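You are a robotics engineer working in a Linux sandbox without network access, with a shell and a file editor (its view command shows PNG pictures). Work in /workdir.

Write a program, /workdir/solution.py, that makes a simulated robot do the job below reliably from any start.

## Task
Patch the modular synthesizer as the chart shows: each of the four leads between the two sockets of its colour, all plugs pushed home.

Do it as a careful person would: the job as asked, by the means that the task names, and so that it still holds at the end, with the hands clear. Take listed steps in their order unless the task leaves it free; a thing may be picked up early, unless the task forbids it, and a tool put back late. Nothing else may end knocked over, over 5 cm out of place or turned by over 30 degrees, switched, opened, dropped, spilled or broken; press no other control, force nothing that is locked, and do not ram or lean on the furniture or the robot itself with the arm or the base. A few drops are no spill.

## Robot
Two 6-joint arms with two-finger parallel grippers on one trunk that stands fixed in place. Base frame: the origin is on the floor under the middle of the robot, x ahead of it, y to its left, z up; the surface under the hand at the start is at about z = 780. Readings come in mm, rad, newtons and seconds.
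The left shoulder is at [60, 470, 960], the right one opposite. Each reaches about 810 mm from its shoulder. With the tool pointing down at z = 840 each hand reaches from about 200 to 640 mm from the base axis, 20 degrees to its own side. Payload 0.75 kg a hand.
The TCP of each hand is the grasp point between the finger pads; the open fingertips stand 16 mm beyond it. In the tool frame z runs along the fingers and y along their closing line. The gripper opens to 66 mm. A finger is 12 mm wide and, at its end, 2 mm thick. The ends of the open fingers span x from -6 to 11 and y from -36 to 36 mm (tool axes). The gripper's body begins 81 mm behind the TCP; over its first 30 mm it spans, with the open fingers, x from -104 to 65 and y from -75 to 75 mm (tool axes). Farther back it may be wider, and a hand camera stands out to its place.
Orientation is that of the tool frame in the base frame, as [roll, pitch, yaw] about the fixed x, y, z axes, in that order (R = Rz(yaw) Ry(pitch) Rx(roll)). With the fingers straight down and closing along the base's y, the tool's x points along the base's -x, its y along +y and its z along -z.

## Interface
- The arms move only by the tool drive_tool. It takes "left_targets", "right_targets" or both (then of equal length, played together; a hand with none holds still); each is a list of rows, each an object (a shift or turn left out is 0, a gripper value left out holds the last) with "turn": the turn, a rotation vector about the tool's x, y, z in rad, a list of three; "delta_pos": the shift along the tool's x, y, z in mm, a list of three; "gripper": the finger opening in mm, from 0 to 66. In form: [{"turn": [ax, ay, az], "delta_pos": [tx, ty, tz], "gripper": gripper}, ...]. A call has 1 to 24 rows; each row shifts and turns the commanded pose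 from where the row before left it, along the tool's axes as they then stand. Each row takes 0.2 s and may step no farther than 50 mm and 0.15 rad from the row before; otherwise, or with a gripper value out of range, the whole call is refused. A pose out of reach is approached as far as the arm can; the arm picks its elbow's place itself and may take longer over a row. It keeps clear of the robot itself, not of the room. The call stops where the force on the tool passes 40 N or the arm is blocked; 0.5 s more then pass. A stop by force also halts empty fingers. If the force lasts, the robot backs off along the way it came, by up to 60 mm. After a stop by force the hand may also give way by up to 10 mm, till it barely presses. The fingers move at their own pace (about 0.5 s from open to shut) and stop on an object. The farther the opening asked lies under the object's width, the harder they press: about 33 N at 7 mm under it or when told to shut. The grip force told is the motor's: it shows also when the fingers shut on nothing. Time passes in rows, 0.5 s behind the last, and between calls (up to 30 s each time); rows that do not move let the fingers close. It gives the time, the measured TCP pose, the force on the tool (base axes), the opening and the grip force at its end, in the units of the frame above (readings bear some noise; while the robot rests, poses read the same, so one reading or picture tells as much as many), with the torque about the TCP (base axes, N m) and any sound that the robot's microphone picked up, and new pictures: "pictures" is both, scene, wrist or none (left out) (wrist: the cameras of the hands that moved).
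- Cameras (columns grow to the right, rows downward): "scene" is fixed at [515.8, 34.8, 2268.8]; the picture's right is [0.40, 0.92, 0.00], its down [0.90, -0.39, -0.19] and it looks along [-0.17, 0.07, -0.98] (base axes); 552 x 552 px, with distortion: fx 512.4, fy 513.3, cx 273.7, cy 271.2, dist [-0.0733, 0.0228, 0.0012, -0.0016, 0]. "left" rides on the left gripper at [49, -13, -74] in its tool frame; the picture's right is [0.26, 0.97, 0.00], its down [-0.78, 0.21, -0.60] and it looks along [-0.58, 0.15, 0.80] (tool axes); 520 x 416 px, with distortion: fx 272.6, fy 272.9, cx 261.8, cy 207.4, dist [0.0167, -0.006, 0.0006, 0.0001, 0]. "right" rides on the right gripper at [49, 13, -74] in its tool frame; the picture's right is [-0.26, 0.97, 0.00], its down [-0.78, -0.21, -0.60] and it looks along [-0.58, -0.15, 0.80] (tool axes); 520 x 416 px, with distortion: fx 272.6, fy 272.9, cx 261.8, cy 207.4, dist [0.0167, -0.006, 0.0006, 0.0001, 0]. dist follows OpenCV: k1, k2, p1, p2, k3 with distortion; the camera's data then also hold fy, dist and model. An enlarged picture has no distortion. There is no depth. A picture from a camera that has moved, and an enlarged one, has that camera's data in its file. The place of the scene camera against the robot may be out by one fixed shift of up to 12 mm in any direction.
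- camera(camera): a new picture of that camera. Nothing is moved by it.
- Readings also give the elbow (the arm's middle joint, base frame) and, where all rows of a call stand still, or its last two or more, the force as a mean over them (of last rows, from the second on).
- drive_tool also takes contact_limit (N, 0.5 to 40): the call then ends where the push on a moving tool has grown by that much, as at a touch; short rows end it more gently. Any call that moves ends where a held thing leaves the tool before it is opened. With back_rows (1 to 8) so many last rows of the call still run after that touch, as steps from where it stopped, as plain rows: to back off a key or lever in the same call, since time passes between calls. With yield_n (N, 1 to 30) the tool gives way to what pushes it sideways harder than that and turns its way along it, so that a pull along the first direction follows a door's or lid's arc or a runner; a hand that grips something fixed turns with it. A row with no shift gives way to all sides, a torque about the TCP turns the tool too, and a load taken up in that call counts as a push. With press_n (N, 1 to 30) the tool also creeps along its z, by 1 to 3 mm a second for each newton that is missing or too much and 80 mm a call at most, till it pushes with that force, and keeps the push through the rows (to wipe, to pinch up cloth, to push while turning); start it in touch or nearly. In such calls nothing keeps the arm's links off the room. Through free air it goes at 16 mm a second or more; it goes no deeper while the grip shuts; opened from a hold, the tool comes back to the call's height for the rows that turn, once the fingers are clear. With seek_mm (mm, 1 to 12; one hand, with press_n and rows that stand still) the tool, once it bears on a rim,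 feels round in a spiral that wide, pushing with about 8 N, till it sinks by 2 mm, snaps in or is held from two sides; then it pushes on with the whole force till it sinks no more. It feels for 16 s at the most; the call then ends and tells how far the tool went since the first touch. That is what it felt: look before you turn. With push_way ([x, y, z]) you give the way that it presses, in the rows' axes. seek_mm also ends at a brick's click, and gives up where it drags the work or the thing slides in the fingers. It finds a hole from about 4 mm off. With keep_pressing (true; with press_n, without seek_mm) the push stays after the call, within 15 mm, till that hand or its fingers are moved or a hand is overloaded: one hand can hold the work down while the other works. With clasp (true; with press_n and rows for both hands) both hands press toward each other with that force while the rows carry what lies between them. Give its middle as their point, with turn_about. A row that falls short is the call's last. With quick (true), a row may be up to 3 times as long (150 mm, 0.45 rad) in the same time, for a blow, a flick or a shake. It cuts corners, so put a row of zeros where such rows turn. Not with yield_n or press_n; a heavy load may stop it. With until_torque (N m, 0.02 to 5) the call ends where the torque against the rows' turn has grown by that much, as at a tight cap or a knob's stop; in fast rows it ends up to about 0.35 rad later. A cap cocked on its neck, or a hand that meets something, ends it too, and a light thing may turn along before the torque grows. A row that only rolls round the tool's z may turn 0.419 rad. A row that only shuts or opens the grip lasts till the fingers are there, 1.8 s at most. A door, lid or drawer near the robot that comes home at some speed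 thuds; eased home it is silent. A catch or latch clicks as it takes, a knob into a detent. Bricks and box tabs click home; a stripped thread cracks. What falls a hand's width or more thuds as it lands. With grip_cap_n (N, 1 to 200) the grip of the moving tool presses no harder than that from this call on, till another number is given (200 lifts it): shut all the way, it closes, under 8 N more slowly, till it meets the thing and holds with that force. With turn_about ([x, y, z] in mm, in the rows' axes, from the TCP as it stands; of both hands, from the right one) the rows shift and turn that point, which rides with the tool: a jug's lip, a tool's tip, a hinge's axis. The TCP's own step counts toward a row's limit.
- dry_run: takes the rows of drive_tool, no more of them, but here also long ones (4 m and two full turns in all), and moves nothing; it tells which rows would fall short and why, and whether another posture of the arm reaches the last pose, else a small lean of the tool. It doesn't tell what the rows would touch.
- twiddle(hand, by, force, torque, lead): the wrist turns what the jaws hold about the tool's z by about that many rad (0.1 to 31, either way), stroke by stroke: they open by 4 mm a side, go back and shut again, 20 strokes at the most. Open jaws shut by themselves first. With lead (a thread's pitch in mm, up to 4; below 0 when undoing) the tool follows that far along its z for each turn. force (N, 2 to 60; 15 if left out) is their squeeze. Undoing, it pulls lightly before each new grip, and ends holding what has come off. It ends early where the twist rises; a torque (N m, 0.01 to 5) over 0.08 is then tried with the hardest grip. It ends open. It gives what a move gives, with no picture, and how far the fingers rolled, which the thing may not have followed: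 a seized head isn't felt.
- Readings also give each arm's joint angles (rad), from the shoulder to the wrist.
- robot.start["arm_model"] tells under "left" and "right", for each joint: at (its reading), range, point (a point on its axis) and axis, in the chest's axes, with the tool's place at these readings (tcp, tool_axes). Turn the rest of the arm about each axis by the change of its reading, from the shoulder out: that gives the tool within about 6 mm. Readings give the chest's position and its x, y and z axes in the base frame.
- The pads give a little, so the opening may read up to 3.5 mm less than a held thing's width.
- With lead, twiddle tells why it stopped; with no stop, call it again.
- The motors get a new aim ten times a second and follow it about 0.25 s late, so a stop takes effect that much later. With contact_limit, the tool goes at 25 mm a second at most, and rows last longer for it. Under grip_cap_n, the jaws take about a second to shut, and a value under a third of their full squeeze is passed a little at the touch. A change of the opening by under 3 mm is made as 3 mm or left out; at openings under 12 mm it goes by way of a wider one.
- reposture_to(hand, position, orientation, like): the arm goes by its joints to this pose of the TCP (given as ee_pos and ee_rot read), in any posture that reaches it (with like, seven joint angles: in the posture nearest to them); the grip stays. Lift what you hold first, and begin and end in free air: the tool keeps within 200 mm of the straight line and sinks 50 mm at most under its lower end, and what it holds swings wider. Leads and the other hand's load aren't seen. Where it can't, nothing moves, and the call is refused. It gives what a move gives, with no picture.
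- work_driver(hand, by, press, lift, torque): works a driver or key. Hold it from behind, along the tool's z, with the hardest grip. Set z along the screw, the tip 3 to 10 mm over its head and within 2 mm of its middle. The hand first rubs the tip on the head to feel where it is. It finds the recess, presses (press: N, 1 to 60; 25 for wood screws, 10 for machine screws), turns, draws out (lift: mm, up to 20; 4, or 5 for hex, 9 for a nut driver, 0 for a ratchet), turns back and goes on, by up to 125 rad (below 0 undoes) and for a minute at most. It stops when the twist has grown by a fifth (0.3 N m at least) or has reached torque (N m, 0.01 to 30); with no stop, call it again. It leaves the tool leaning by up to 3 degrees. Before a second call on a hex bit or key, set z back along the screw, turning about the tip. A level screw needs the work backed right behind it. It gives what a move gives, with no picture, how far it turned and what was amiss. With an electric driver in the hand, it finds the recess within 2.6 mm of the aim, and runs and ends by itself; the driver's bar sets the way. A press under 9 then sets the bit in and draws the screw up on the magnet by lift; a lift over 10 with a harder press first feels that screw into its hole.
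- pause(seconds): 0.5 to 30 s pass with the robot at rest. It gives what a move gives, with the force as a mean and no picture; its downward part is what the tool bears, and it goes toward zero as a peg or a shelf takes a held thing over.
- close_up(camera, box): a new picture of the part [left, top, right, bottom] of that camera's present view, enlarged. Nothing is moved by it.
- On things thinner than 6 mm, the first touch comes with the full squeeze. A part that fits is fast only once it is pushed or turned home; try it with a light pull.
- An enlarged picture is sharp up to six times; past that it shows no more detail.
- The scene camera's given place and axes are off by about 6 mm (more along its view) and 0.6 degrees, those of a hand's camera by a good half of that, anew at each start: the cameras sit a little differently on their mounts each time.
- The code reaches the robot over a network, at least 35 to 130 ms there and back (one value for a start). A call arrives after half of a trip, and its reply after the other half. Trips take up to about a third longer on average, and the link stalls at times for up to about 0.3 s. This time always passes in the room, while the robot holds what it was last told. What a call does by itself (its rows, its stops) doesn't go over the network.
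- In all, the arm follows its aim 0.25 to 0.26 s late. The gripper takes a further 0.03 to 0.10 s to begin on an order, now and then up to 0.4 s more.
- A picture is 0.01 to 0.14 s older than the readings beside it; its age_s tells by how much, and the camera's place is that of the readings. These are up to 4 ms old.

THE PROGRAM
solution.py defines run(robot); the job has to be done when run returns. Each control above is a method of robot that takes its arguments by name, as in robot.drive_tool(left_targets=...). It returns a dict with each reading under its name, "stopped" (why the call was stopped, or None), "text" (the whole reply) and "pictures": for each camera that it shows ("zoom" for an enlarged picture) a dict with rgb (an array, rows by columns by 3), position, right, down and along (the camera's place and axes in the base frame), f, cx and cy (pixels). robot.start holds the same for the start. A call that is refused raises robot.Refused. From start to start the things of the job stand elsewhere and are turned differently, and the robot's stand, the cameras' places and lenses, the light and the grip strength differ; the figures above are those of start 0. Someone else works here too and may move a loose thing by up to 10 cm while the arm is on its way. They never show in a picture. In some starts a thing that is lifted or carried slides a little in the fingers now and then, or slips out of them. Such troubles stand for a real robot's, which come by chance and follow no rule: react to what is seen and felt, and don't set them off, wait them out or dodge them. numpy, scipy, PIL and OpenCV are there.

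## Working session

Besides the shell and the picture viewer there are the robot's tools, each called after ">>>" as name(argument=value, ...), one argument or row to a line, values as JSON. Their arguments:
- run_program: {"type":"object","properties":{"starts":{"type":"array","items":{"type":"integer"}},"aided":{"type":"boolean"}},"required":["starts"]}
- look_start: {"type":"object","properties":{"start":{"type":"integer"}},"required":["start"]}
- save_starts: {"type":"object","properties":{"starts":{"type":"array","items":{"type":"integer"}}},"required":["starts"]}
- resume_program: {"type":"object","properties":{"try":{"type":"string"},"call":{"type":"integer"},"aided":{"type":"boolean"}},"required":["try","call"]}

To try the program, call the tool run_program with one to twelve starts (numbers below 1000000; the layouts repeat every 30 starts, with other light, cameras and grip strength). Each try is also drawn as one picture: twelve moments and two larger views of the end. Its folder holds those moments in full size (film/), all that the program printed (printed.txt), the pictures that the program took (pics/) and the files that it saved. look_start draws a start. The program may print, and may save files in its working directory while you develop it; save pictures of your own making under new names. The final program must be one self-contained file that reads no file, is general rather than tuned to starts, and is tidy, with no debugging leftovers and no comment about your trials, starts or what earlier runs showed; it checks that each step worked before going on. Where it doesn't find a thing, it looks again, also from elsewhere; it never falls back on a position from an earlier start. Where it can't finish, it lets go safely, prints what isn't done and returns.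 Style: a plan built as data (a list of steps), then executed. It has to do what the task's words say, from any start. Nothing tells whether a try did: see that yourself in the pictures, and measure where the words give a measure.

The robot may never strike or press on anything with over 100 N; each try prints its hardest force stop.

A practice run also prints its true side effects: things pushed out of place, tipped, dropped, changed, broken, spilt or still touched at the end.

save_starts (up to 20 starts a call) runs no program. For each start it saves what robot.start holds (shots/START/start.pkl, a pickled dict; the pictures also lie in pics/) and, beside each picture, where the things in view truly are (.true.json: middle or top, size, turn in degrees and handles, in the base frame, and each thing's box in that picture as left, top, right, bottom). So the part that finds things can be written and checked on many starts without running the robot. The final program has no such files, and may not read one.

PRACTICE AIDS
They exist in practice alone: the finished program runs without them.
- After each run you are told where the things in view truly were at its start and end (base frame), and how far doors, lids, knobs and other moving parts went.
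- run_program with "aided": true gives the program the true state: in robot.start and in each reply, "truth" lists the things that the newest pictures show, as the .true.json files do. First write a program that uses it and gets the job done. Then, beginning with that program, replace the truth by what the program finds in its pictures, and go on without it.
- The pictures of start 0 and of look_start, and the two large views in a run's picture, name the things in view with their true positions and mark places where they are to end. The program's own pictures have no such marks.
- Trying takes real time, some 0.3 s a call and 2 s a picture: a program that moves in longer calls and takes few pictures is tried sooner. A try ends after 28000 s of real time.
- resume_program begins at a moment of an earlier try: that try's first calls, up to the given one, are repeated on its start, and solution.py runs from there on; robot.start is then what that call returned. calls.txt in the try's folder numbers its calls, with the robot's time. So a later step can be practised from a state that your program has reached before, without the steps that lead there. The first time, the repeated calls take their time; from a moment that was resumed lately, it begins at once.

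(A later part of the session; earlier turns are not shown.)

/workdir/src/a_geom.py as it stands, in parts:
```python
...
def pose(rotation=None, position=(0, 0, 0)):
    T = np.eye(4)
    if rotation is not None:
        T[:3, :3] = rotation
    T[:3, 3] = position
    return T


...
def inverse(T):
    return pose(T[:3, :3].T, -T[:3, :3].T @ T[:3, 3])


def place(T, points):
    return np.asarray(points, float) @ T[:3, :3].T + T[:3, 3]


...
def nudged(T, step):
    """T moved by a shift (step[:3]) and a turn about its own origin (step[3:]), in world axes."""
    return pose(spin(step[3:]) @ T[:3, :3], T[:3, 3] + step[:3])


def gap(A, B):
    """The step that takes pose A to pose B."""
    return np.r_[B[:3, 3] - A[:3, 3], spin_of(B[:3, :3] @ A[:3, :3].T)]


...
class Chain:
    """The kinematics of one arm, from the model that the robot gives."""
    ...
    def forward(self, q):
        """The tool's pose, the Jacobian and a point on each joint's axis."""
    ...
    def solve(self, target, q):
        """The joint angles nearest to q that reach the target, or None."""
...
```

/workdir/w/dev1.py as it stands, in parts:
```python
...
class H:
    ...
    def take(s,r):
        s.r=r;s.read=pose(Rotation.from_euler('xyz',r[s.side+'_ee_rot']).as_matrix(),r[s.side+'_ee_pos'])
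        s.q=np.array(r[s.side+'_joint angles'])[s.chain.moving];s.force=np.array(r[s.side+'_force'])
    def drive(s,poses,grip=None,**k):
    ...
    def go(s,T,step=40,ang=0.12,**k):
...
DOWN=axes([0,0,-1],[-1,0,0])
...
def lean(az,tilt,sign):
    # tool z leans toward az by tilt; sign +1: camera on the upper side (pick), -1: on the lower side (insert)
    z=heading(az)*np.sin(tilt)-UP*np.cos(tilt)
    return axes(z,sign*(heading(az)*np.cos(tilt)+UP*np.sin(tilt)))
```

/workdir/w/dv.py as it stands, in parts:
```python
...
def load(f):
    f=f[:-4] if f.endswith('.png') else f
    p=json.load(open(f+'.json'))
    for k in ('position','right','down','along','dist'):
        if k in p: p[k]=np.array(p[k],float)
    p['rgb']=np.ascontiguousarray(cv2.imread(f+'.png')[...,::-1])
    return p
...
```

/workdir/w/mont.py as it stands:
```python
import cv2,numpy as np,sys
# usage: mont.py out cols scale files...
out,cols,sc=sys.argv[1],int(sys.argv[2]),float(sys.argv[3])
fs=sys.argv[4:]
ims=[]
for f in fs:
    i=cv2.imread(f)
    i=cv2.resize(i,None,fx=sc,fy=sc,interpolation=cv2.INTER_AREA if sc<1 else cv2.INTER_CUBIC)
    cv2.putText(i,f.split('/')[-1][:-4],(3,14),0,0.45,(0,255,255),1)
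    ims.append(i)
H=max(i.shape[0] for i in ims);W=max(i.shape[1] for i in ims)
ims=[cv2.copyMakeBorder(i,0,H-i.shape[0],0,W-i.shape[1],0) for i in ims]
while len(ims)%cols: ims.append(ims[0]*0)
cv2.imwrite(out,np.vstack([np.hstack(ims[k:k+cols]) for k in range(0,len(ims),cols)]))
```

>>> run_program(
  starts=[0,6,9],
)

```text
start 0: the program ran to its end; ended at 75 s after 33 calls; force stops 0; side effects: none; picture: runs/006_start0/film.png
truly, at the start (base frame, mm): red patch lead middle [263.0, 360.0, 783.0]; red patch plug middle [289.0, 265.0, 785.0], turned -131.0 degrees; red patch plug middle [328.0, 286.0, 785.0], turned -134.0 degrees; green patch lead middle [407.0, 354.0, 783.0]; green patch plug middle [386.0, 257.0, 785.0], turned -163.0 degrees; green patch plug middle [430.0, 257.0, 785.0], turned -168.0 degrees; yellow patch lead middle [250.0, -332.0, 783.0]; yellow patch plug middle [251.0, -233.0, 785.0], turned 175.0 degrees; yellow patch plug middle [294.0, -243.0, 785.0], turned -147.0 degrees; blue patch lead middle [426.0, -301.0, 783.0]; blue patch plug middle [393.0, -207.0, 785.0], turned -163.0 degrees; blue patch plug middle [437.0, -202.0, 785.0], turned -154.0 degrees; output knob middle [412.0, -88.0, 838.0], turned to -0.0 degrees (shut -135.0, open 135.0); envelope knob middle [409.0, -29.0, 838.0], turned to -0.0 degrees (shut -135.0, open 135.0); filter knob middle [406.0, 30.0, 838.0], turned to -0.0 degrees (shut -135.0, open 135.0); wobble knob middle [400.0, 148.0, 838.0], turned to -0.0 degrees (shut -135.0, open 135.0)
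truly, at the end (base frame, mm): red patch lead middle [263.0, 360.0, 783.0]; red patch plug middle [289.0, 265.0, 785.0], turned -131.0 degrees; red patch plug middle [328.0, 286.0, 785.0], turned -134.0 degrees; green patch lead middle [407.0, 354.0, 783.0]; green patch plug middle [386.0, 257.0, 785.0], turned -163.0 degrees; green patch plug middle [430.0, 257.0, 785.0], turned -168.0 degrees; yellow patch lead middle [250.0, -332.0, 783.0]; yellow patch plug middle [251.0, -233.0, 785.0], turned 175.0 degrees; yellow patch plug middle [294.0, -243.0, 785.0], turned -147.0 degrees; blue patch lead middle [426.0, -301.0, 783.0]; blue patch plug middle [393.0, -207.0, 785.0], turned -163.0 degrees; blue patch plug middle [437.0, -202.0, 785.0], turned -154.0 degrees; patch chart middle [349.0, 589.0, 835.0], turned -93.0 degrees; recorder record button middle [535.0, -545.0, 828.0], slid to -0.0 (shut 0.0, open 3.0); cable test button middle [538.0, 445.0, 828.0], slid to -0.0 (shut 0.0, open 3.0); recorder stop button middle [535.0, -590.0, 828.0], slid to -0.0 (shut 0.0, open 3.0)
truly, parts that move: output knob turns from -135 (shut) to 135 (open) degrees: -0 at the start, -0 to -0 on the way, -0 at the end; envelope knob turns from -135 (shut) to 135 (open) degrees: -0 at the start, -0 to -0 on the way, -0 at the end; filter knob turns from -135 (shut) to 135 (open) degrees: -0 at the start, -0 to -0 on the way, -0 at the end; wobble knob turns from -135 (shut) to 135 (open) degrees: -0 at the start, -0 to -0 on the way, -0 at the end; recorder record button slides from 0 (shut) to 3 (open) mm: -0 at the start, -0 to -0 on the way, -0 at the end; recorder stop button slides from 0 (shut) to 3 (open) mm: -0 at the start, -0 to -0 on the way, -0 at the end; cable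 test button slides from 0 (shut) to 3 (open) mm: -0 at the start, -0 to -0 on the way, -0 at the end; oscillator knob turns from -135 (shut) to 135 (open) degrees: -0 at the start, -0 to -0 on the way, -0 at the end
1.39  0.85  2.32] lag [  1. -14. -11.   7.   4. -13.] None
l -45 45 -15 n 34 [-1.87  5.8   2.57] [ 2.31 -1.44 -0.83] q [ 1.25  0.39  1.99 -1.36  0.79  2.11] lag [ -9. -11.  14.  -7.   2.   6.] None
l -45 30 -15 n 37 [-1.67  4.98  3.22] [ 2.23 -1.32 -0.87] q [ 1.25  0.42  1.99 -1.39  0.78  2.15] lag [ -9. -10.   5.   5.   3. -12.] None
l -14 45 -30 n 45 [-0.65  5.04  2.9 ] [ 1.97 -2.   -0.66] q [ 1.22  0.41  1.99 -1.53  0.58  2.06] lag [ 7. 16. -1. 16.  9. -7.] None
l -14 45 10 n 30 [-2.18  6.    3.58] [ 2.44 -0.09 -0.88] q [ 1.31  0.64  1.53 -1.    1.21  2.05] lag [-5. -4.  3. -5.  3. -2.] None
l -60 140 0 n 54 [-2.29  8.24  2.25] [ 0.92 -0.15 -2.41] q [ 0.96  0.4   1.34 -0.01  1.42  1.02] lag [  6.  17.  -7. -10.  -0.   9.] None
r -120 130 0 n 42 [ 0.59  2.79 -5.42] [ 1.39  1.16 -2.58] q [0.94 0.41 1.33 0.01 1.4  0.87] lag [  1. -17.  25.   4. -12.  -5.] None
r -200 110 -90 n 28 [ 1.73  3.93 -3.88] [ 1.43  2.01 -2.88] q [0.55 0.11 2.02 0.81 0.86 1.54] lag [  1.   6.   2.   7.   2. -18.] None
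r -190 90 -130 n 28 [ 0.36  4.34 -3.61] [ 0.61  1.66 -2.93] q [0.54 0.37 1.68 0.68 1.32 1.11] lag [ -7. -12.  12.  10.  -4.   4.] None
r -190 90 -60 n 37 [ 1.73  2.4  -5.47] [ 2.18  1.97 -3.04] q [0.72 0.04 2.18 0.7  0.39 2.15] lag [ -5.   9.  -7.  12.  10. -15.] None
r -120 130 0 n 43 [ 0.82  3.35 -5.59] [ 1.4   1.1  -2.54] q [0.93 0.42 1.31 0.   1.4  0.87] lag [ -6. -12.  11.   2.  -7.   0.] None
r -132 80 0 n 12 [ 4.38 -0.51 -5.02] [ 2.46  1.8  -2.66] q [ 1.23  0.34  1.94 -1.21  0.9   1.99] lag [-4. 11. -4. -1.  6. -4.] None
r -132 45 0 n 21 [ 4.23 -1.34 -3.88] [ 2.46  1.75 -2.66] q [ 1.23  0.39  1.96 -1.29  0.86  2.11] lag [ -4. -13.  -5.   1.   5.  -8.] None
r -132 30 -5 n 22 [ 4.91 -1.19 -4.17] [ 2.33  2.05 -2.67] q [ 1.23  0.4   2.01 -1.4   0.78  2.18] lag [  3. -10. -11.   7.   8. -12.] None
r -45 45 -15 n 36 [ 4.61  0.09 -3.83] [ 2.22  2.41 -2.41] q [ 1.26  0.5   1.77 -1.33  0.72  1.95] lag [ -6.  -9.  10. -13.   5.  13.] None
r -45 30 -15 n 38 [ 4.78  0.61 -3.83] [ 2.19  2.4  -2.48] q [ 1.26  0.54  1.77 -1.36  0.72  1.99] lag [-4. -6.  3. -3.  8. -0.] None
r -14 45 -30 n 42 [ 4.8   2.28 -3.3 ] [ 2.04  2.76 -2.6 ] q [ 1.23  0.53  1.77 -1.47  0.5   1.89] lag [  4.  19.   5. -18.  11.  25.] None
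r -14 45 10 n 38 [ 3.6  -1.48 -4.7 ] [ 2.38  1.73 -1.82] q [ 1.34  0.76  1.28 -1.    1.19  1.89] lag [-6. -9. 12. -9. -8.  4.] None
r -60 140 0 n 55 [ 0.65  2.69 -5.24] [ 1.35  1.11 -2.23] q [ 1.02  0.64  0.95 -0.01  1.57  0.95] lag [  4.  18.  -1. -13.  -6.  10.] None

start 6: the program ran to its end; ended at 67 s after 29 calls; force stops 0; side effects: none; picture: runs/006_start6/film.png
truly, at the start (base frame, mm): red patch lead middle [422.0, 244.0, 784.0]; red patch plug middle [394.0, 151.0, 785.0], turned 176.0 degrees; red patch plug middle [436.0, 145.0, 785.0], turned 179.0 degrees; green patch lead middle [484.0, 254.0, 783.0]; green patch plug middle [493.0, 156.0, 785.0], turned -153.0 degrees; green patch plug middle [534.0, 168.0, 785.0], turned -162.0 degrees; yellow patch lead middle [463.0, -389.0, 783.0]; yellow patch plug middle [405.0, -309.0, 785.0], turned -149.0 degrees; yellow patch plug middle [446.0, -292.0, 785.0], turned -147.0 degrees; blue patch lead middle [548.0, -412.0, 783.0]; blue patch plug middle [501.0, -325.0, 785.0], turned -154.0 degrees; blue patch plug middle [543.0, -313.0, 785.0], turned -145.0 degrees; wobble knob middle [525.0, 46.0, 838.0], turned to -0.0 degrees (shut -135.0, open 135.0); oscillator knob middle [527.0, -13.0, 838.0], turned to -0.0 degrees (shut -135.0, open 135.0); modular synthesizer middle [488.0, -73.0, 806.0], turned -89.0 degrees; filter knob middle [528.0, -72.0, 838.0], turned to -0.0 degrees (shut -135.0, open 135.0)
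truly, at the end (base frame, mm): red patch lead middle [422.0, 244.0, 784.0]; red patch plug middle [394.0, 151.0, 785.0], turned 176.0 degrees; red patch plug middle [436.0, 145.0, 785.0], turned 179.0 degrees; green patch lead middle [484.0, 254.0, 783.0]; green patch plug middle [493.0, 156.0, 785.0], turned -153.0 degrees; green patch plug middle [534.0, 168.0, 785.0], turned -162.0 degrees; yellow patch lead middle [463.0, -389.0, 783.0]; yellow patch plug middle [405.0, -309.0, 785.0], turned -149.0 degrees; yellow patch plug middle [446.0, -292.0, 785.0], turned -147.0 degrees; blue patch lead middle [548.0, -412.0, 783.0]; blue patch plug middle [501.0, -325.0, 785.0], turned -154.0 degrees; blue patch plug middle [543.0, -313.0, 785.0], turned -145.0 degrees; patch chart middle [456.0, 507.0, 835.0], turned -87.0 degrees; master fader middle [638.0, -495.0, 847.0], slid to 0.0 (shut 0.0, open 72.0); wire selector middle [638.0, 425.0, 834.0], turned to -50.0 degrees (shut -50.0, open 50.0); spare channel fader middle [638.0, -412.0, 847.0], slid to 0.0 (shut 0.0, open 72.0)
truly, parts that move: wobble knob turns from -135 (shut) to 135 (open) degrees: -0 at the start, -0 to -0 on the way, -0 at the end; oscillator knob turns from -135 (shut) to 135 (open) degrees: -0 at the start, -0 to -0 on the way, -0 at the end; filter knob turns from -135 (shut) to 135 (open) degrees: -0 at the start, -0 to -0 on the way, -0 at the end; output knob turns from -135 (shut) to 135 (open) degrees: -0 at the start, -0 to -0 on the way, -0 at the end; envelope knob turns from -135 (shut) to 135 (open) degrees: -0 at the start, -0 to -0 on the way, -0 at the end; master fader slides from 0 (shut) to 72 (open) mm: 0 at the start, 0 to 0 on the way, 0 at the end; wire selector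 turns from -50 (shut) to 50 (open) degrees: -50 at the start, -50 to -50 on the way, -50 at the end; cable test button slides from 0 (shut) to 3 (open) mm: -0 at the start, -0 to -0 on the way, -0 at the end
  16.   1.  -8.] None
l -132 45 0 n 20 [-13.07  -2.4   -2.04] [ 1.37 -1.72 -2.36] q [ 1.07  0.62  1.53 -1.15  0.86  1.83] lag [ -4.  -9. -16.  19.  -0. -25.] None
l -132 30 -5 n 24 [-13.    -2.6   -2.63] [ 1.29 -1.71 -2.47] q [ 1.06  0.62  1.6  -1.24  0.76  1.88] lag [  4.  -5. -16.  19.   2. -15.] None
l -45 45 -15 n 38 [-14.39  -1.52  -3.22] [ 1.32 -1.87 -2.25] q [ 1.1   0.75  1.3  -1.1   0.74  1.59] lag [-2. -1.  2. -4.  4.  6.] None
l -45 30 -15 n 31 [-14.37  -1.97  -2.89] [ 1.27 -1.84 -2.32] q [ 1.1   0.78  1.3  -1.12  0.73  1.62] lag [-2. -1. -5.  5.  7. -7.] None
l -14 45 -30 n 23 [-14.48  -1.7   -3.65] [ 1.3  -1.9  -2.32] q [ 1.07  0.78  1.3  -1.05  0.51  1.36] lag [ 6. 22.  3.  8.  8. -6.] None
no ik
no ik
r -120 130 0 n 51 [-13.66   2.75  -3.63] [ 1.8  -0.39  2.83] q [0.61 0.43 1.31 0.01 1.41 0.59] lag [ -9. -10.  13.   7.   0.  -9.] None
r -200 110 -90 n 25 [-13.56   0.63  -2.67] [ 0.66 -3.38  1.07] q [0.19 0.27 1.79 0.75 1.1  1.38] lag [ 5. 22. -8.  3.  5. -7.] None
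r -190 90 -130 n 30 [-14.67   1.71  -3.93] [ 2.58 -2.85  1.07] q [0.24 0.53 1.42 0.59 1.54 0.98] lag [-4. -4.  7. 10. -0.  5.] None
r -190 90 -60 n 27 [-12.73  -1.03  -2.92] [-0.47 -2.78  1.03] q [0.29 0.14 2.05 0.84 0.63 1.74] lag [ -6.  11.  -2.  10.   9. -17.] None
r -120 130 0 n 47 [-12.93   3.16  -4.13] [ 1.92 -0.32  2.8 ] q [0.62 0.43 1.31 0.01 1.41 0.61] lag [-6. -7. 13.  5. -6.  7.] None
r -132 80 0 n 23 [-13.29   3.6   -2.97] [-1.47  0.84  1.54] q [ 0.85  0.26  2.06 -1.38  0.63  1.95] lag [  2.  16. -15.  30.   2. -27.] None
r -132 45 0 n 26 [-13.43   3.52  -2.92] [-1.59  0.95  1.49] q [ 0.85  0.32  2.08 -1.54  0.62  2.14] lag [  2.  -6. -14.  23.  -0. -19.] None
r -132 30 -5 n 28 [-13.57   3.54  -2.83] [-1.64  0.79  1.26] q [ 0.83  0.34  2.12 -1.71  0.56  2.25] lag [ 10.  -7. -21.  43.   3. -38.] None
r -45 45 -15 n 48 [-13.02   4.03  -2.23] [-1.55  0.32  1.56] q [ 0.92  0.42  1.94 -1.59  0.5   2.03] lag [-3. -1.  0.  2.  5.  4.] None
r -45 30 -15 n 41 [-13.22   3.98  -2.17] [-1.63  0.36  1.5 ] q [ 0.92  0.45  1.93 -1.65  0.5   2.1 ] lag [ -3.  -4.  -8.  13.   2. -13.] None
r -14 45 -30 n 37 [-13.38   4.36  -2.18] [-1.44 -0.25  1.51] q [ 0.89  0.45  1.92 -1.85  0.28  2.09] lag [ 8. 23. -2. 12.  7.  2.] None
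r -14 45 10 n 39 [-12.13   2.84  -2.47] [-1.38  1.44  1.97] q [ 1.05  0.62  1.56 -1.13  0.95  1.91] lag [-6. -4.  5. -4. -0.  1.] None
r -60 140 0 n 59 [-12.54   2.68  -3.89] [ 1.97 -0.17  2.9 ] q [ 0.72  0.6   1.03 -0.    1.54  0.71] lag [ 3. 23.  4. -3.  4. 12.] None

start 9: the program ran to its end; ended at 75 s after 33 calls; force stops 0; side effects: none; picture: runs/006_start9/film.png
truly, at the start (base frame, mm): red patch lead middle [358.0, 276.0, 784.0]; red patch plug middle [304.0, 191.0, 785.0], turned 156.0 degrees; red patch plug middle [346.0, 179.0, 785.0], turned 162.0 degrees; green patch lead middle [419.0, 281.0, 784.0]; green patch plug middle [404.0, 188.0, 785.0], turned 10.0 degrees; green patch plug middle [448.0, 183.0, 785.0], turned 8.0 degrees; yellow patch lead middle [333.0, -371.0, 783.0]; yellow patch plug middle [298.0, -278.0, 785.0], turned -164.0 degrees; yellow patch plug middle [342.0, -272.0, 785.0], turned -161.0 degrees; blue patch lead middle [419.0, -371.0, 783.0]; blue patch plug middle [387.0, -278.0, 785.0], turned -164.0 degrees; blue patch plug middle [431.0, -273.0, 785.0], turned -155.0 degrees; wobble knob middle [371.0, 86.0, 838.0], turned to -0.0 degrees (shut -135.0, open 135.0); oscillator knob middle [371.0, 27.0, 838.0], turned to -0.0 degrees (shut -135.0, open 135.0); filter knob middle [372.0, -32.0, 838.0], turned to -0.0 degrees (shut -135.0, open 135.0); modular synthesizer middle [332.0, -32.0, 806.0], turned -90.0 degrees
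truly, at the end (base frame, mm): red patch lead middle [358.0, 276.0, 784.0]; red patch plug middle [304.0, 191.0, 785.0], turned 156.0 degrees; red patch plug middle [346.0, 179.0, 785.0], turned 162.0 degrees; green patch lead middle [419.0, 281.0, 784.0]; green patch plug middle [404.0, 188.0, 785.0], turned 10.0 degrees; green patch plug middle [448.0, 183.0, 785.0], turned 8.0 degrees; yellow patch lead middle [333.0, -371.0, 783.0]; yellow patch plug middle [298.0, -278.0, 785.0], turned -164.0 degrees; yellow patch plug middle [342.0, -272.0, 785.0], turned -161.0 degrees; blue patch lead middle [419.0, -371.0, 783.0]; blue patch plug middle [387.0, -278.0, 785.0], turned -164.0 degrees; blue patch plug middle [431.0, -273.0, 785.0], turned -155.0 degrees; patch chart middle [329.0, 563.0, 835.0], turned -89.0 degrees; master fader middle [538.0, -445.0, 847.0], slid to 0.0 (shut 0.0, open 72.0); wire selector middle [538.0, 475.0, 834.0], turned to -50.0 degrees (shut -50.0, open 50.0); cable test button middle [538.0, 395.0, 828.0], slid to -0.0 (shut 0.0, open 3.0)
truly, parts that move: wobble knob turns from -135 (shut) to 135 (open) degrees: -0 at the start, -0 to -0 on the way, -0 at the end; oscillator knob turns from -135 (shut) to 135 (open) degrees: -0 at the start, -0 to -0 on the way, -0 at the end; filter knob turns from -135 (shut) to 135 (open) degrees: -0 at the start, -0 to -0 on the way, -0 at the end; output knob turns from -135 (shut) to 135 (open) degrees: -0 at the start, -0 to -0 on the way, -0 at the end; envelope knob turns from -135 (shut) to 135 (open) degrees: -0 at the start, -0 to -0 on the way, -0 at the end; master fader slides from 0 (shut) to 72 (open) mm: 0 at the start, 0 to 0 on the way, 0 at the end; wire selector turns from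 -50 (shut) to 50 (open) degrees: -50 at the start, -50 to -50 on the way, -50 at the end; cable test button slides from 0 (shut) to 3 (open) mm: -0 at the start, -0 to -0 on the way, -0 at the end
 -15.] None
l -132 30 -5 n 24 [  7.88 -15.51  -3.34] [-6.47  1.21  4.43] q [ 1.31  0.42  1.98 -1.29  0.88  2.19] lag [  5. -14. -10.  10.   6. -11.] None
l -45 45 -15 n 28 [  6.85 -14.89  -4.01] [-6.25  1.99  4.13] q [ 1.32  0.52  1.73 -1.23  0.82  1.94] lag [-10. -13.  10.   1.   2.  -1.] None
l -45 30 -15 n 25 [  6.87 -15.13  -3.58] [-6.2   2.07  4.15] q [ 1.32  0.56  1.72 -1.26  0.82  1.98] lag [ -8. -10.  -2.   3.   6.  -9.] None
l -14 45 -30 n 31 [  4.92 -14.43  -3.7 ] [-5.49  3.51  4.23] q [ 1.3   0.55  1.72 -1.35  0.6   1.85] lag [  7.  17. -10.   9.   7.  -4.] None
l -14 45 10 n 27 [ 10.5  -16.12  -4.26] [-6.64 -1.08  4.04] q [ 1.38  0.81  1.18 -0.96  1.3   1.9 ] lag [-3. -9. 10. -6. -4. -1.] None
l -60 140 0 n 0 [ 10.5  -16.12  -4.26] [-6.64 -1.08  4.04] q [ 1.05  0.61  0.98 -0.01  1.56  1.06] lag [ 0. 17. -6. -8.  4.  6.] None
r -120 130 0 n 38 [15.22 -2.74 -1.1 ] [-1.73 -0.23  0.88] q [0.87 0.18 1.68 0.   1.29 0.86] lag [ -5.  -9.  12.   2.   4. -10.] None
r -200 110 -90 n 23 [20.81 -4.55 -2.14] [-0.85  0.5   2.29] q [ 0.4  -0.09  2.25  0.83  0.89  1.44] lag [  7.   8. -10.  -2.   6.  -9.] None
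r -190 90 -130 n 23 [20.83 -3.45 -0.91] [-0.59  0.81  1.88] q [0.41 0.18 1.97 0.67 1.28 0.99] lag [ -4. -12.  14.   5.  -5.   6.] None
r -190 90 -60 n 33 [20.35 -5.85 -2.96] [-1.05  0.74  2.24] q [ 0.59 -0.18  2.43  0.81  0.4   1.99] lag [ -8.   7.  -9.  14.  13. -25.] None
r -120 130 0 n 38 [15.33 -2.36 -1.39] [-1.68 -0.2   0.82] q [0.88 0.18 1.68 0.   1.28 0.88] lag [-3. -5.  9.  2. -3.  7.] None
r -132 80 0 n 0 [15.33 -2.36 -1.39] [-1.68 -0.2   0.82] q [ 1.24  0.16  2.2  -1.24  0.91  2.13] lag [ -5.  14. -14.  11.   6. -12.] None
r -132 45 0 n 0 [0. 0. 0.] [0. 0. 0.] q [ 1.24  0.24  2.22 -1.33  0.88  2.27] lag [ -5.  -4. -17.   9.   6. -17.] None
r -132 30 -5 n 0 [0. 0. 0.] [0. 0. 0.] q [ 1.23  0.26  2.28 -1.47  0.8   2.36] lag [ -2.  -7. -17.  10.   1. -13.] None
r -45 45 -15 n 0 [0. 0. 0.] [0. 0. 0.] q [ 1.27  0.34  2.07 -1.43  0.74  2.15] lag [-4. -8.  9. -5.  4.  6.] None
r -45 30 -15 n 0 [0. 0. 0.] [0. 0. 0.] q [ 1.27  0.38  2.07 -1.47  0.74  2.2 ] lag [-4. -5.  0.  3.  4. -7.] None
r -14 45 -30 n 0 [0. 0. 0.] [0. 0. 0.] q [ 1.24  0.36  2.07 -1.64  0.55  2.14] lag [ 9. 15.  1.  6. 12.  4.] None
r -14 45 10 n 0 [0. 0. 0.] [0. 0. 0.] q [ 1.34  0.58  1.64 -1.04  1.16  2.08] lag [ -6.  -4.   8. -10.   1.   4.] None
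r -60 140 0 n 51 [16.5  -2.99 -1.7 ] [-1.71 -0.24  0.74] q [ 0.97  0.35  1.41 -0.01  1.39  0.97] lag [  6.  16.  -6. -10.  -2.  10.] None
```

```bash
cd /workdir; cat > w/t2.py <<'EOF'
import sys,time,pickle
exec(open('src/a_geom.py').read())
np.set_printoptions(precision=2,suppress=True,linewidth=200)
for st in (0,6,9):
    data,PP,am=pickle.load(open(f'runs/006_start{st}/data.pkl','rb'))
    for side in ('left','right'):
        ch=Chain(am[side],pose(None,[0,0,960.2]));D=[d for d in data if d['side']==side and d['n']]
        def grav(q):
            T,J,pts=ch.forward(q)
            com=[(pts[1]+pts[2])/2,(pts[2]+pts[4])/2,place(T,[-10,0,-120])];m=[0.8,0.8,0.9]
            t=np.zeros(6)
            for c,mm,upto in zip(com,m,(2,4,6)):
                for j in range(upto): t[j]+=J[3:,j]@np.cross(c-pts[j],[0,0,-9.81*mm])/1000
            return t
        for d in D: d['g']=grav(d['q']);d['F0']=ch.forward(d['q'])[0]
        for name,use in (('offs',0),('offs+grav',1),('offs+grav+lash',2),('+gain',3)):
            sig=np.r_[[0.05]*6,[15,15,5,.003,.003,.02],[2,2,2,.005,.005,.005],[0.01 if use else 1e-6]*6,[0.01 if use>1 else 1e-6]*6,[0.01 if use>2 else 1e-6]*6]
            def pred(x,d):
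                dq=x[:6]+x[18:24]*d['g']+x[24:30]*np.tanh(d['g']/0.05)+x[30:36]*(d['q']-[.9,.4,1.6,0,1,1.5])
                T=ch.forward(d['q']+dq)[0]@inverse(d['F0'])@d['given']@nudged(np.eye(4),x[12:18])
                return pose(None,PP[:3,3])@nudged(np.eye(4),x[6:12])@pose(None,-PP[:3,3])@T
            def res(x): return np.concatenate([gap(pred(x,d),d['true'])/[.4,.4,.4,.003,.003,.003] for d in D]+[x/sig])
            f=least_squares(res,np.zeros(36),x_scale=sig);e=f.fun[:-36].reshape(-1,6)*[.4,.4,.4,.172,.172,.172]
            print(st,side[0],name.ljust(15),'rms',np.sqrt((e**2).mean(0)),'max',np.abs(e).max(0).round(1))
            if use==2: print('      off',np.degrees(f.x[:6]).round(1),'cam',f.x[12:15].round(1),'g',np.degrees(f.x[18:24]).round(2),'lash',np.degrees(f.x[24:30]).round(2))
EOF
python3 w/t2.py; python3 w/mont.py w/a.png 3 1 $(ls runs/006_start0/pics/*_left.png | sed -n '3p;7,9p;11,12p')
```

```text
0 l offs            rms [0.16 0.37 0.24 0.11 0.08 0.13] max [0.4 0.6 0.5 0.3 0.2 0.2]
0 l offs+grav       rms [0.16 0.36 0.26 0.08 0.07 0.12] max [0.4 0.7 0.4 0.2 0.2 0.2]
0 l offs+grav+lash  rms [0.17 0.37 0.26 0.07 0.06 0.11] max [0.4 0.7 0.4 0.2 0.2 0.2]
      off [-0.4 -0.5 -0.4 -0.7  0.9 -2.9] cam [-0.8  1.  -1.1] g [-0.    0.02  0.07  0.2   0.29 -0.  ] lash [-0.   -0.02 -0.01  0.09 -0.   -0.03]
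0 l +gain           rms [0.15 0.37 0.23 0.09 0.07 0.07] max [0.3 0.7 0.4 0.2 0.2 0.1]
0 r offs            rms [0.2  0.25 0.24 0.04 0.08 0.1 ] max [0.3 0.5 0.5 0.1 0.2 0.2]
0 r offs+grav       rms [0.2  0.26 0.22 0.03 0.09 0.1 ] max [0.3 0.5 0.5 0.1 0.2 0.2]
0 r offs+grav+lash  rms [0.2  0.25 0.22 0.03 0.08 0.1 ] max [0.4 0.5 0.5 0.1 0.2 0.2]
      off [ 0.1 -0.4  0.2  2.2 -0.8  2.3] cam [-3.  -0.9  6.4] g [ 0.    0.01  0.07 -0.03  0.11 -0.  ] lash [-0.   -0.02  0.01  0.01 -0.04 -0.08]
0 r +gain           rms [0.17 0.25 0.2  0.04 0.07 0.08] max [0.3 0.4 0.5 0.1 0.2 0.2]
6 l offs            rms [0.35 0.26 0.37 0.13 0.11 0.06] max [0.9 0.5 0.7 0.4 0.2 0.2]
6 l offs+grav       rms [0.31 0.25 0.35 0.11 0.09 0.04] max [0.7 0.4 0.6 0.3 0.2 0.1]
6 l offs+grav+lash  rms [0.3  0.26 0.36 0.1  0.09 0.04] max [0.7 0.4 0.6 0.3 0.2 0.1]
      off [ 1.1 -0.3 -0.4 -1.8  0.4 -0.9] cam [-0.2 -3.1  0.1] g [-0.    0.03  0.11  0.17 -0.01 -0.  ] lash [-0.   -0.01 -0.02  0.09  0.04 -0.02]
6 l +gain           rms [0.27 0.26 0.35 0.1  0.08 0.05] max [0.6 0.5 0.6 0.3 0.2 0.1]
6 r offs            rms [0.2  0.18 0.2  0.07 0.06 0.1 ] max [0.5 0.3 0.4 0.2 0.1 0.2]
6 r offs+grav       rms [0.2  0.16 0.21 0.06 0.05 0.1 ] max [0.4 0.3 0.4 0.2 0.1 0.2]
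6 r offs+grav+lash  rms [0.22 0.17 0.2  0.06 0.05 0.09] max [0.4 0.4 0.4 0.1 0.1 0.2]
      off [-0.2  0.  -0.6  1.1 -1.1 -3.8] cam [ 3.2 -0.9  3.5] g [ 0.   -0.02  0.14 -0.08  0.05  0.  ] lash [ 0.    0.   -0.02  0.12  0.01  0.02]
6 r +gain           rms [0.21 0.16 0.19 0.06 0.05 0.08] max [0.4 0.4 0.4 0.1 0.1 0.2]
9 l offs            rms [0.5  0.26 0.24 0.06 0.16 0.09] max [1.1 0.5 0.6 0.1 0.4 0.1]
9 l offs+grav       rms [0.45 0.26 0.18 0.06 0.16 0.09] max [1.  0.5 0.4 0.1 0.4 0.2]
9 l offs+grav+lash  rms [0.44 0.25 0.18 0.06 0.16 0.09] max [1.  0.5 0.4 0.1 0.4 0.2]
      off [-0.1  0.3 -0.4  0.1 -1.6  8.1] cam [ 1.5 -2.7 -0.1] g [-0.   -0.01  0.15 -0.07  0.09  0.  ] lash [-0.    0.01 -0.02  0.04  0.    0.  ]
9 l +gain           rms [0.44 0.23 0.17 0.05 0.15 0.09] max [0.9 0.3 0.3 0.1 0.4 0.2]
9 r offs            rms [0.44 0.2  0.14 0.07 0.13 0.07] max [0.7 0.3 0.3 0.1 0.2 0.1]
9 r offs+grav       rms [0.46 0.2  0.15 0.07 0.13 0.08] max [0.7 0.3 0.3 0.1 0.2 0.1]
9 r offs+grav+lash  rms [0.46 0.2  0.15 0.06 0.13 0.08] max [0.7 0.3 0.3 0.1 0.2 0.1]
      off [-0.4  0.3 -0.5 -1.1  1.9 -0.3] cam [ 5.3 -0.6 -4.8] g [-0.   -0.02  0.04 -0.2   0.04 -0.  ] lash [ 0.    0.01 -0.02  0.03 -0.02 -0.  ]
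9 r +gain           rms [0.44 0.21 0.17 0.05 0.12 0.05] max [0.7 0.3 0.3 0.1 0.2 0.1]
```

View /workdir/w/a.png

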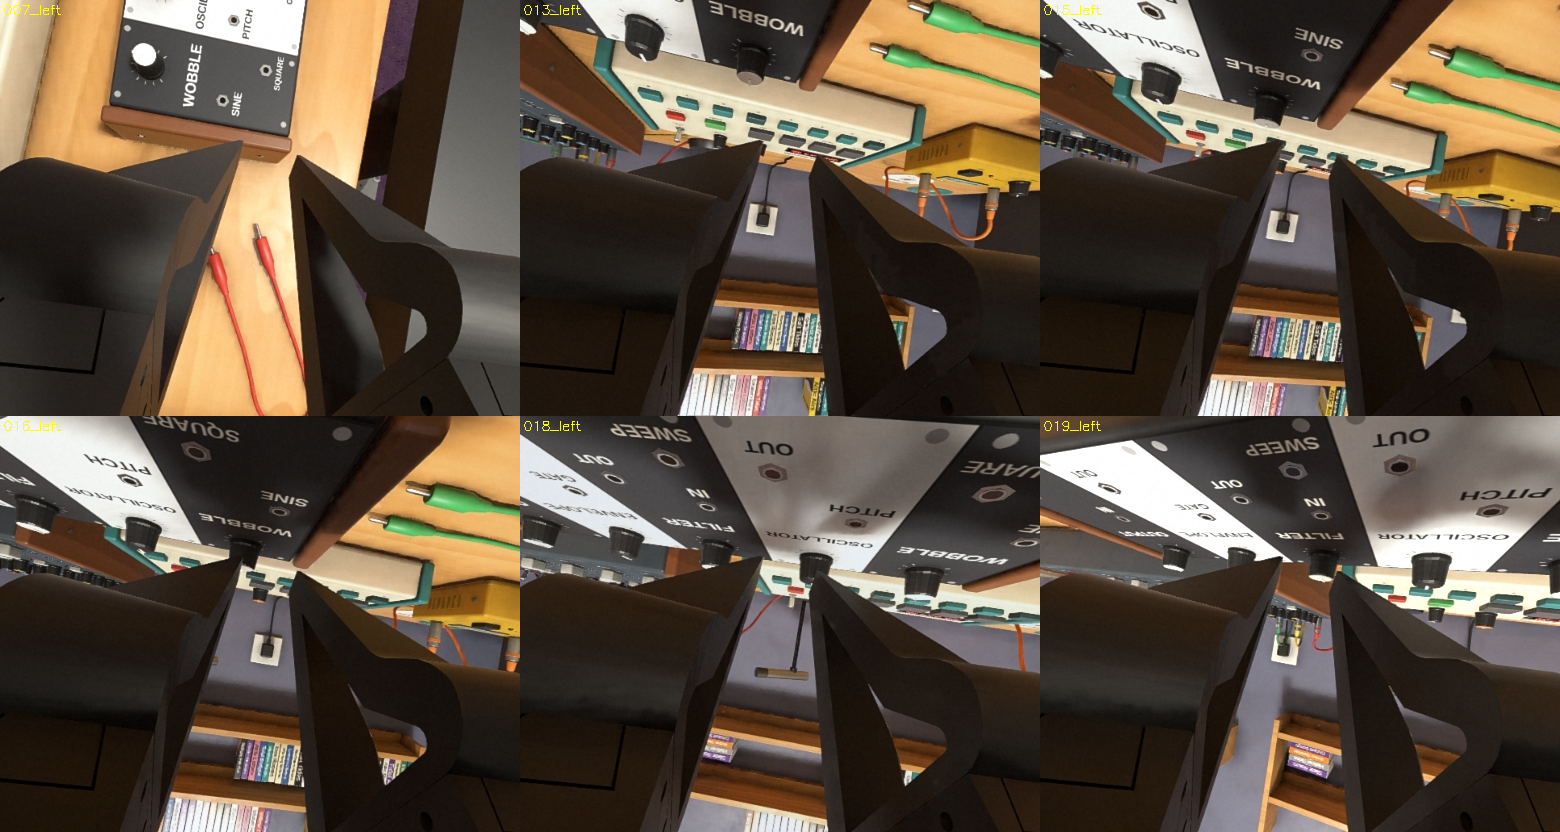

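```bash
cd /workdir; cat src/a_geom.py src/b_panel.py w/dev1.py > solution.py; cat >> solution.py <<'EOF'
def run(robot):
    L,R=H(robot,'left'),H(robot,'right');data=[]
    R.go(pose(DOWN,[280,-520,1080]))
    L.go(pose(lean(-0.2,0.9,-1),[400,100,950]))
    q0=L.qc.copy()
    seq=list(range(0,28,3))+[27,27]+list(range(24,-28,-3))+[-27]+list(range(-24,28,3))+[20,10,0,-10,-20,-10,0,10,20,0]
    for k in seq:
        q=q0+k*1e-3*np.array([1,1,-1,1,1,1])
        r=L.drive([L.chain.forward(q)[0]])
        data.append((q,L.chain.solve(L.read,L.q),L.q,L.force,r['left_torque'],r['clock']))
    for k in range(3):
        r=robot.pause(seconds=2);L.take(r);data.append((q,L.chain.solve(L.read,L.q),L.q,L.force,r['left_torque'],r['clock']))
    pickle.dump(data,open('data.pkl','wb'))
EOF
```

```text
(no output)
```

>>> run_program(
  starts=[5],
)

```text
start 5: the program ran to its end; ended at 60 s after 64 calls; force stops 0; side effects: none; picture: runs/007_start5/film.png
truly, at the start (base frame, mm): red patch lead middle [467.0, 266.0, 783.0]; red patch plug middle [452.0, 168.0, 785.0], turned -167.0 degrees; red patch plug middle [496.0, 172.0, 785.0], turned -132.0 degrees; green patch lead middle [567.0, 249.0, 783.0]; green patch plug middle [573.0, 150.0, 785.0], turned -148.0 degrees; green patch plug middle [615.0, 163.0, 785.0], turned -154.0 degrees; yellow patch lead middle [483.0, -425.0, 783.0]; yellow patch plug middle [449.0, -333.0, 785.0], turned -164.0 degrees; yellow patch plug middle [492.0, -327.0, 785.0], turned -162.0 degrees; blue patch lead middle [557.0, -390.0, 783.0]; blue patch plug middle [557.0, -291.0, 785.0], turned 177.0 degrees; blue patch plug middle [600.0, -301.0, 785.0], turned -174.0 degrees; compressor output knob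 middle [470.0, 901.0, 870.0], turned to 0.0 degrees (shut -135.0, open 135.0); patch chart middle [477.0, 470.0, 835.0], turned -86.0 degrees; compressor ratio knob middle [470.0, 951.0, 870.0], turned to 0.0 degrees (shut -135.0, open 135.0); equaliser in switch middle [467.0, 786.0, 728.0], turned to -18.0 degrees (shut -18.0, open 18.0)
truly, at the end (base frame, mm): red patch lead middle [467.0, 266.0, 783.0]; red patch plug middle [452.0, 168.0, 785.0], turned -167.0 degrees; red patch plug middle [496.0, 172.0, 785.0], turned -132.0 degrees; green patch lead middle [567.0, 249.0, 783.0]; green patch plug middle [573.0, 150.0, 785.0], turned -148.0 degrees; green patch plug middle [615.0, 163.0, 785.0], turned -154.0 degrees; yellow patch lead middle [483.0, -425.0, 783.0]; yellow patch plug middle [449.0, -333.0, 785.0], turned -164.0 degrees; yellow patch plug middle [492.0, -327.0, 785.0], turned -162.0 degrees; blue patch lead middle [557.0, -390.0, 783.0]; blue patch plug middle [557.0, -291.0, 785.0], turned 177.0 degrees; blue patch plug middle [600.0, -301.0, 785.0], turned -174.0 degrees; wobble knob middle [548.0, 47.0, 838.0], turned to -0.0 degrees (shut -135.0, open 135.0); oscillator knob middle [559.0, -11.0, 838.0], turned to -0.0 degrees (shut -135.0, open 135.0); modular synthesizer middle [530.0, -76.0, 806.0], turned -79.0 degrees; filter knob middle [569.0, -69.0, 838.0], turned to -0.0 degrees (shut -135.0, open 135.0)
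truly, parts that move: compressor output knob turns from -135 (shut) to 135 (open) degrees: 0 at the start, 0 to 0 on the way, 0 at the end; compressor ratio knob turns from -135 (shut) to 135 (open) degrees: 0 at the start, 0 to 0 on the way, 0 at the end; equaliser in switch turns from -18 (shut) to 18 (open) degrees: -18 at the start, -18 to -18 on the way, -18 at the end; wobble knob turns from -135 (shut) to 135 (open) degrees: -0 at the start, -0 to -0 on the way, -0 at the end; oscillator knob turns from -135 (shut) to 135 (open) degrees: -0 at the start, -0 to -0 on the way, -0 at the end; filter knob turns from -135 (shut) to 135 (open) degrees: -0 at the start, -0 to -0 on the way, -0 at the end
```

```bash
cd /workdir; python3 - <<'EOF'
import pickle,glob,numpy as np
import matplotlib
EOF
python3 - <<'EOF'
import pickle,glob,numpy as np
np.set_printoptions(precision=1,suppress=True,linewidth=200,formatter={'float':'{:5.1f}'.format})
d=pickle.load(open(sorted(glob.glob('/workdir/runs/*/data.pkl'))[-1],'rb'))
q0=d[0][0]
for q,qi,qr,F,t,c in d: print('%4d'%round(1000*(q-q0)[0]),1000*(qi-q0)*[1,1,-1,1,1,1],F)
EOF
```

```text
   0 [ -7.6   6.2 -20.7 -17.1   7.2   6.5] [ -0.9   2.3   0.1]
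   3 [ -7.4   9.7 -19.8 -19.8   6.4  10.1] [ -1.3   2.7   0.4]
   6 [ -1.7  13.3 -17.5 -19.1   7.2  14.0] [ -0.6   2.8   1.2]
   9 [ -0.0  15.8 -16.3 -19.4   9.5  23.0] [ -0.9   2.9   0.7]
  12 [  3.7  20.4  -8.1  -7.8  16.1  22.4] [ -2.4   3.4   1.1]
  15 [  7.6  23.2  -5.4  -7.4  18.0  22.1] [ -1.2   3.4  -1.4]
  18 [ 10.4  27.2  -2.1  -4.9  23.4  28.7] [ -1.8   3.4  -0.4]
  21 [ 15.6  30.3   0.4  -5.0  25.6  31.2] [ -1.5   3.0   0.5]
  24 [ 15.6  34.4   7.1   6.0  28.5  27.5] [ -2.2   4.1  -0.1]
  27 [ 21.5  39.6  11.4   6.9  35.0  35.6] [ -0.7   3.8  -0.3]
  27 [ 21.7  40.0  12.1   7.2  35.3  35.4] [ -0.7   2.8   0.1]
  27 [ 21.8  40.1  12.6   7.7  35.5  34.8] [ -0.9   3.0   0.2]
  24 [ 22.0  40.5  12.9   0.0  36.0  36.3] [ -0.6   1.6   1.2]
  21 [ 21.7  40.7  13.6   0.1  34.5  34.6] [  0.3  -1.0  -0.4]
  18 [ 21.6  40.2  12.6  -1.4  31.7  26.4] [  0.5  -0.4  -0.5]
  15 [ 20.3  39.9  12.6   1.0  28.5  21.1] [ -0.1  -1.8  -0.6]
  12 [ 18.6  41.1  14.3   3.3  30.4  17.3] [ -0.5  -1.8  -0.4]
   9 [ 13.0  39.9   9.9  -3.1  18.0  12.3] [  0.4  -3.3  -1.1]
   6 [ 11.2  40.0   9.2  -3.7  18.9  12.7] [  0.9  -2.8  -1.1]
   3 [  6.9  34.4  -1.3 -19.6   8.1  12.5] [  2.0  -3.6  -1.3]
   0 [  3.4  32.3  -2.7 -22.5   5.6  13.4] [  2.3  -3.3  -1.6]
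  -3 [  2.4  28.3  -5.8 -22.2   4.7   7.7] [  1.4  -2.6  -0.9]
  -6 [ -0.4  27.7  -4.5 -20.2   6.9   1.4] [  1.7  -3.1  -1.8]
  -9 [ -5.1  24.2  -7.1 -23.5   2.6   1.2] [  2.2  -3.7  -1.1]
 -12 [ -6.9  17.5 -12.4 -22.2  -2.6  -9.4] [  2.1  -4.2  -0.4]
 -15 [-10.7  15.6 -12.6 -21.1  -4.4 -14.9] [  1.7  -4.1  -0.7]
 -18 [-12.4  13.8 -19.9 -38.8 -11.2  -9.3] [  1.6  -3.9  -0.7]
 -21 [-14.9   8.2 -24.9 -41.9 -13.9  -8.0] [  0.9  -3.4  -1.9]
 -24 [-20.8   5.8 -26.4 -42.6 -17.4 -16.6] [  1.8  -3.9  -1.6]
 -27 [-21.5   3.9 -28.3 -42.9 -17.2 -18.7] [  1.0  -3.0  -1.2]
 -27 [-22.5   3.4 -28.9 -43.4 -19.3 -18.2] [  1.5  -3.4  -0.3]
 -24 [-22.7   3.2 -29.3 -43.6 -19.5 -18.1] [  2.0  -3.1  -0.2]
 -21 [-22.3   3.1 -29.1 -42.8 -17.1 -18.6] [  0.8  -1.8  -0.4]
 -18 [-22.8   3.2 -30.3 -39.4 -10.7 -16.6] [  0.3  -0.8  -0.6]
 -15 [-22.8   2.6 -30.5 -37.8 -11.9  -6.3] [  1.2   0.5   0.7]
 -12 [-19.8   2.6 -28.6 -36.4  -9.8  -3.4] [ -1.3   0.5   0.3]
  -9 [-16.1   2.8 -27.9 -34.7  -5.3  -1.5] [ -0.5   2.6   0.4]
  -6 [-14.1   2.1 -26.7 -33.7  -3.4  -0.9] [ -0.6   3.6   0.4]
  -3 [-10.3   5.8 -22.2 -24.1   3.4   4.7] [ -1.4   2.6  -0.1]
   0 [ -6.5   9.8 -20.8 -26.4   4.1  10.9] [ -1.2   3.3   0.8]
   3 [ -3.7  10.7 -19.0 -27.4   7.5  16.7] [ -1.7   3.7   0.5]
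   6 [ -0.4  16.5  -9.8 -14.4  13.9  14.3] [ -1.7   3.7   0.0]
   9 [  1.2  16.1  -9.2 -10.2  14.3  11.4] [ -2.2   2.2  -0.2]
  12 [  6.2  22.1  -8.6 -14.1  17.7  27.0] [ -1.1   3.4   0.5]
  15 [  8.1  23.2  -5.7 -11.4  21.9  25.1] [ -1.5   2.8   1.2]
  18 [ 11.8  27.8   3.1   1.9  27.8  22.3] [ -1.8   3.7   0.9]
  21 [ 13.0  27.5   2.9   3.3  27.3  20.0] [ -1.8   1.8   0.4]
  24 [ 18.4  34.3   4.9   1.6  30.9  32.1] [ -2.3   2.3   0.0]
  27 [ 19.9  37.6   5.7  -0.6  31.0  36.2] [ -0.8   2.8  -0.5]
  20 [ 20.8  38.6   6.5  -3.3  33.4  40.2] [ -0.3  -0.4  -0.9]
  10 [ 14.0  37.8   5.4  -6.9  15.5  26.8] [  1.2  -4.1  -1.3]
   0 [  3.6  31.4  -2.8 -17.9   7.6  12.7] [  1.2  -3.5  -1.0]
 -10 [ -6.6  19.9 -11.8 -18.3  -1.5  -2.5] [  2.0  -4.2  -1.3]
 -20 [-14.9  10.8 -23.6 -42.1  -9.7  -3.3] [  2.6  -2.7  -0.2]
 -10 [-14.8   9.9 -24.3 -29.4  -5.4  -8.1] [  0.5   0.3  -0.3]
   0 [ -6.8   9.1 -18.4 -15.6   5.5  -2.6] [ -1.0   3.9   0.3]
  10 [  2.5  17.7  -8.4  -7.5  15.9  10.0] [  0.4   2.9   0.9]
  20 [ 14.9  29.9   0.7  -5.6  26.0  32.0] [ -0.6   2.1   0.5]
   0 [  6.1  28.8  -7.6 -22.4   9.8  22.2] [  0.9  -4.0  -1.1]
   0 [  4.7  27.7  -9.8 -27.6   6.6  23.5] [  0.1  -3.3  -0.5]
   0 [  4.3  26.8 -10.8 -27.8   6.2  23.5] [  0.5  -2.7  -1.3]
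   0 [  2.9  26.2 -11.4 -28.0   5.2  22.8] [  1.6  -2.6  -0.8]Traceback (most recent call last):
  File "<stdin>", line 2, in <module>
ModuleNotFoundError: No module named 'matplotlib'
```

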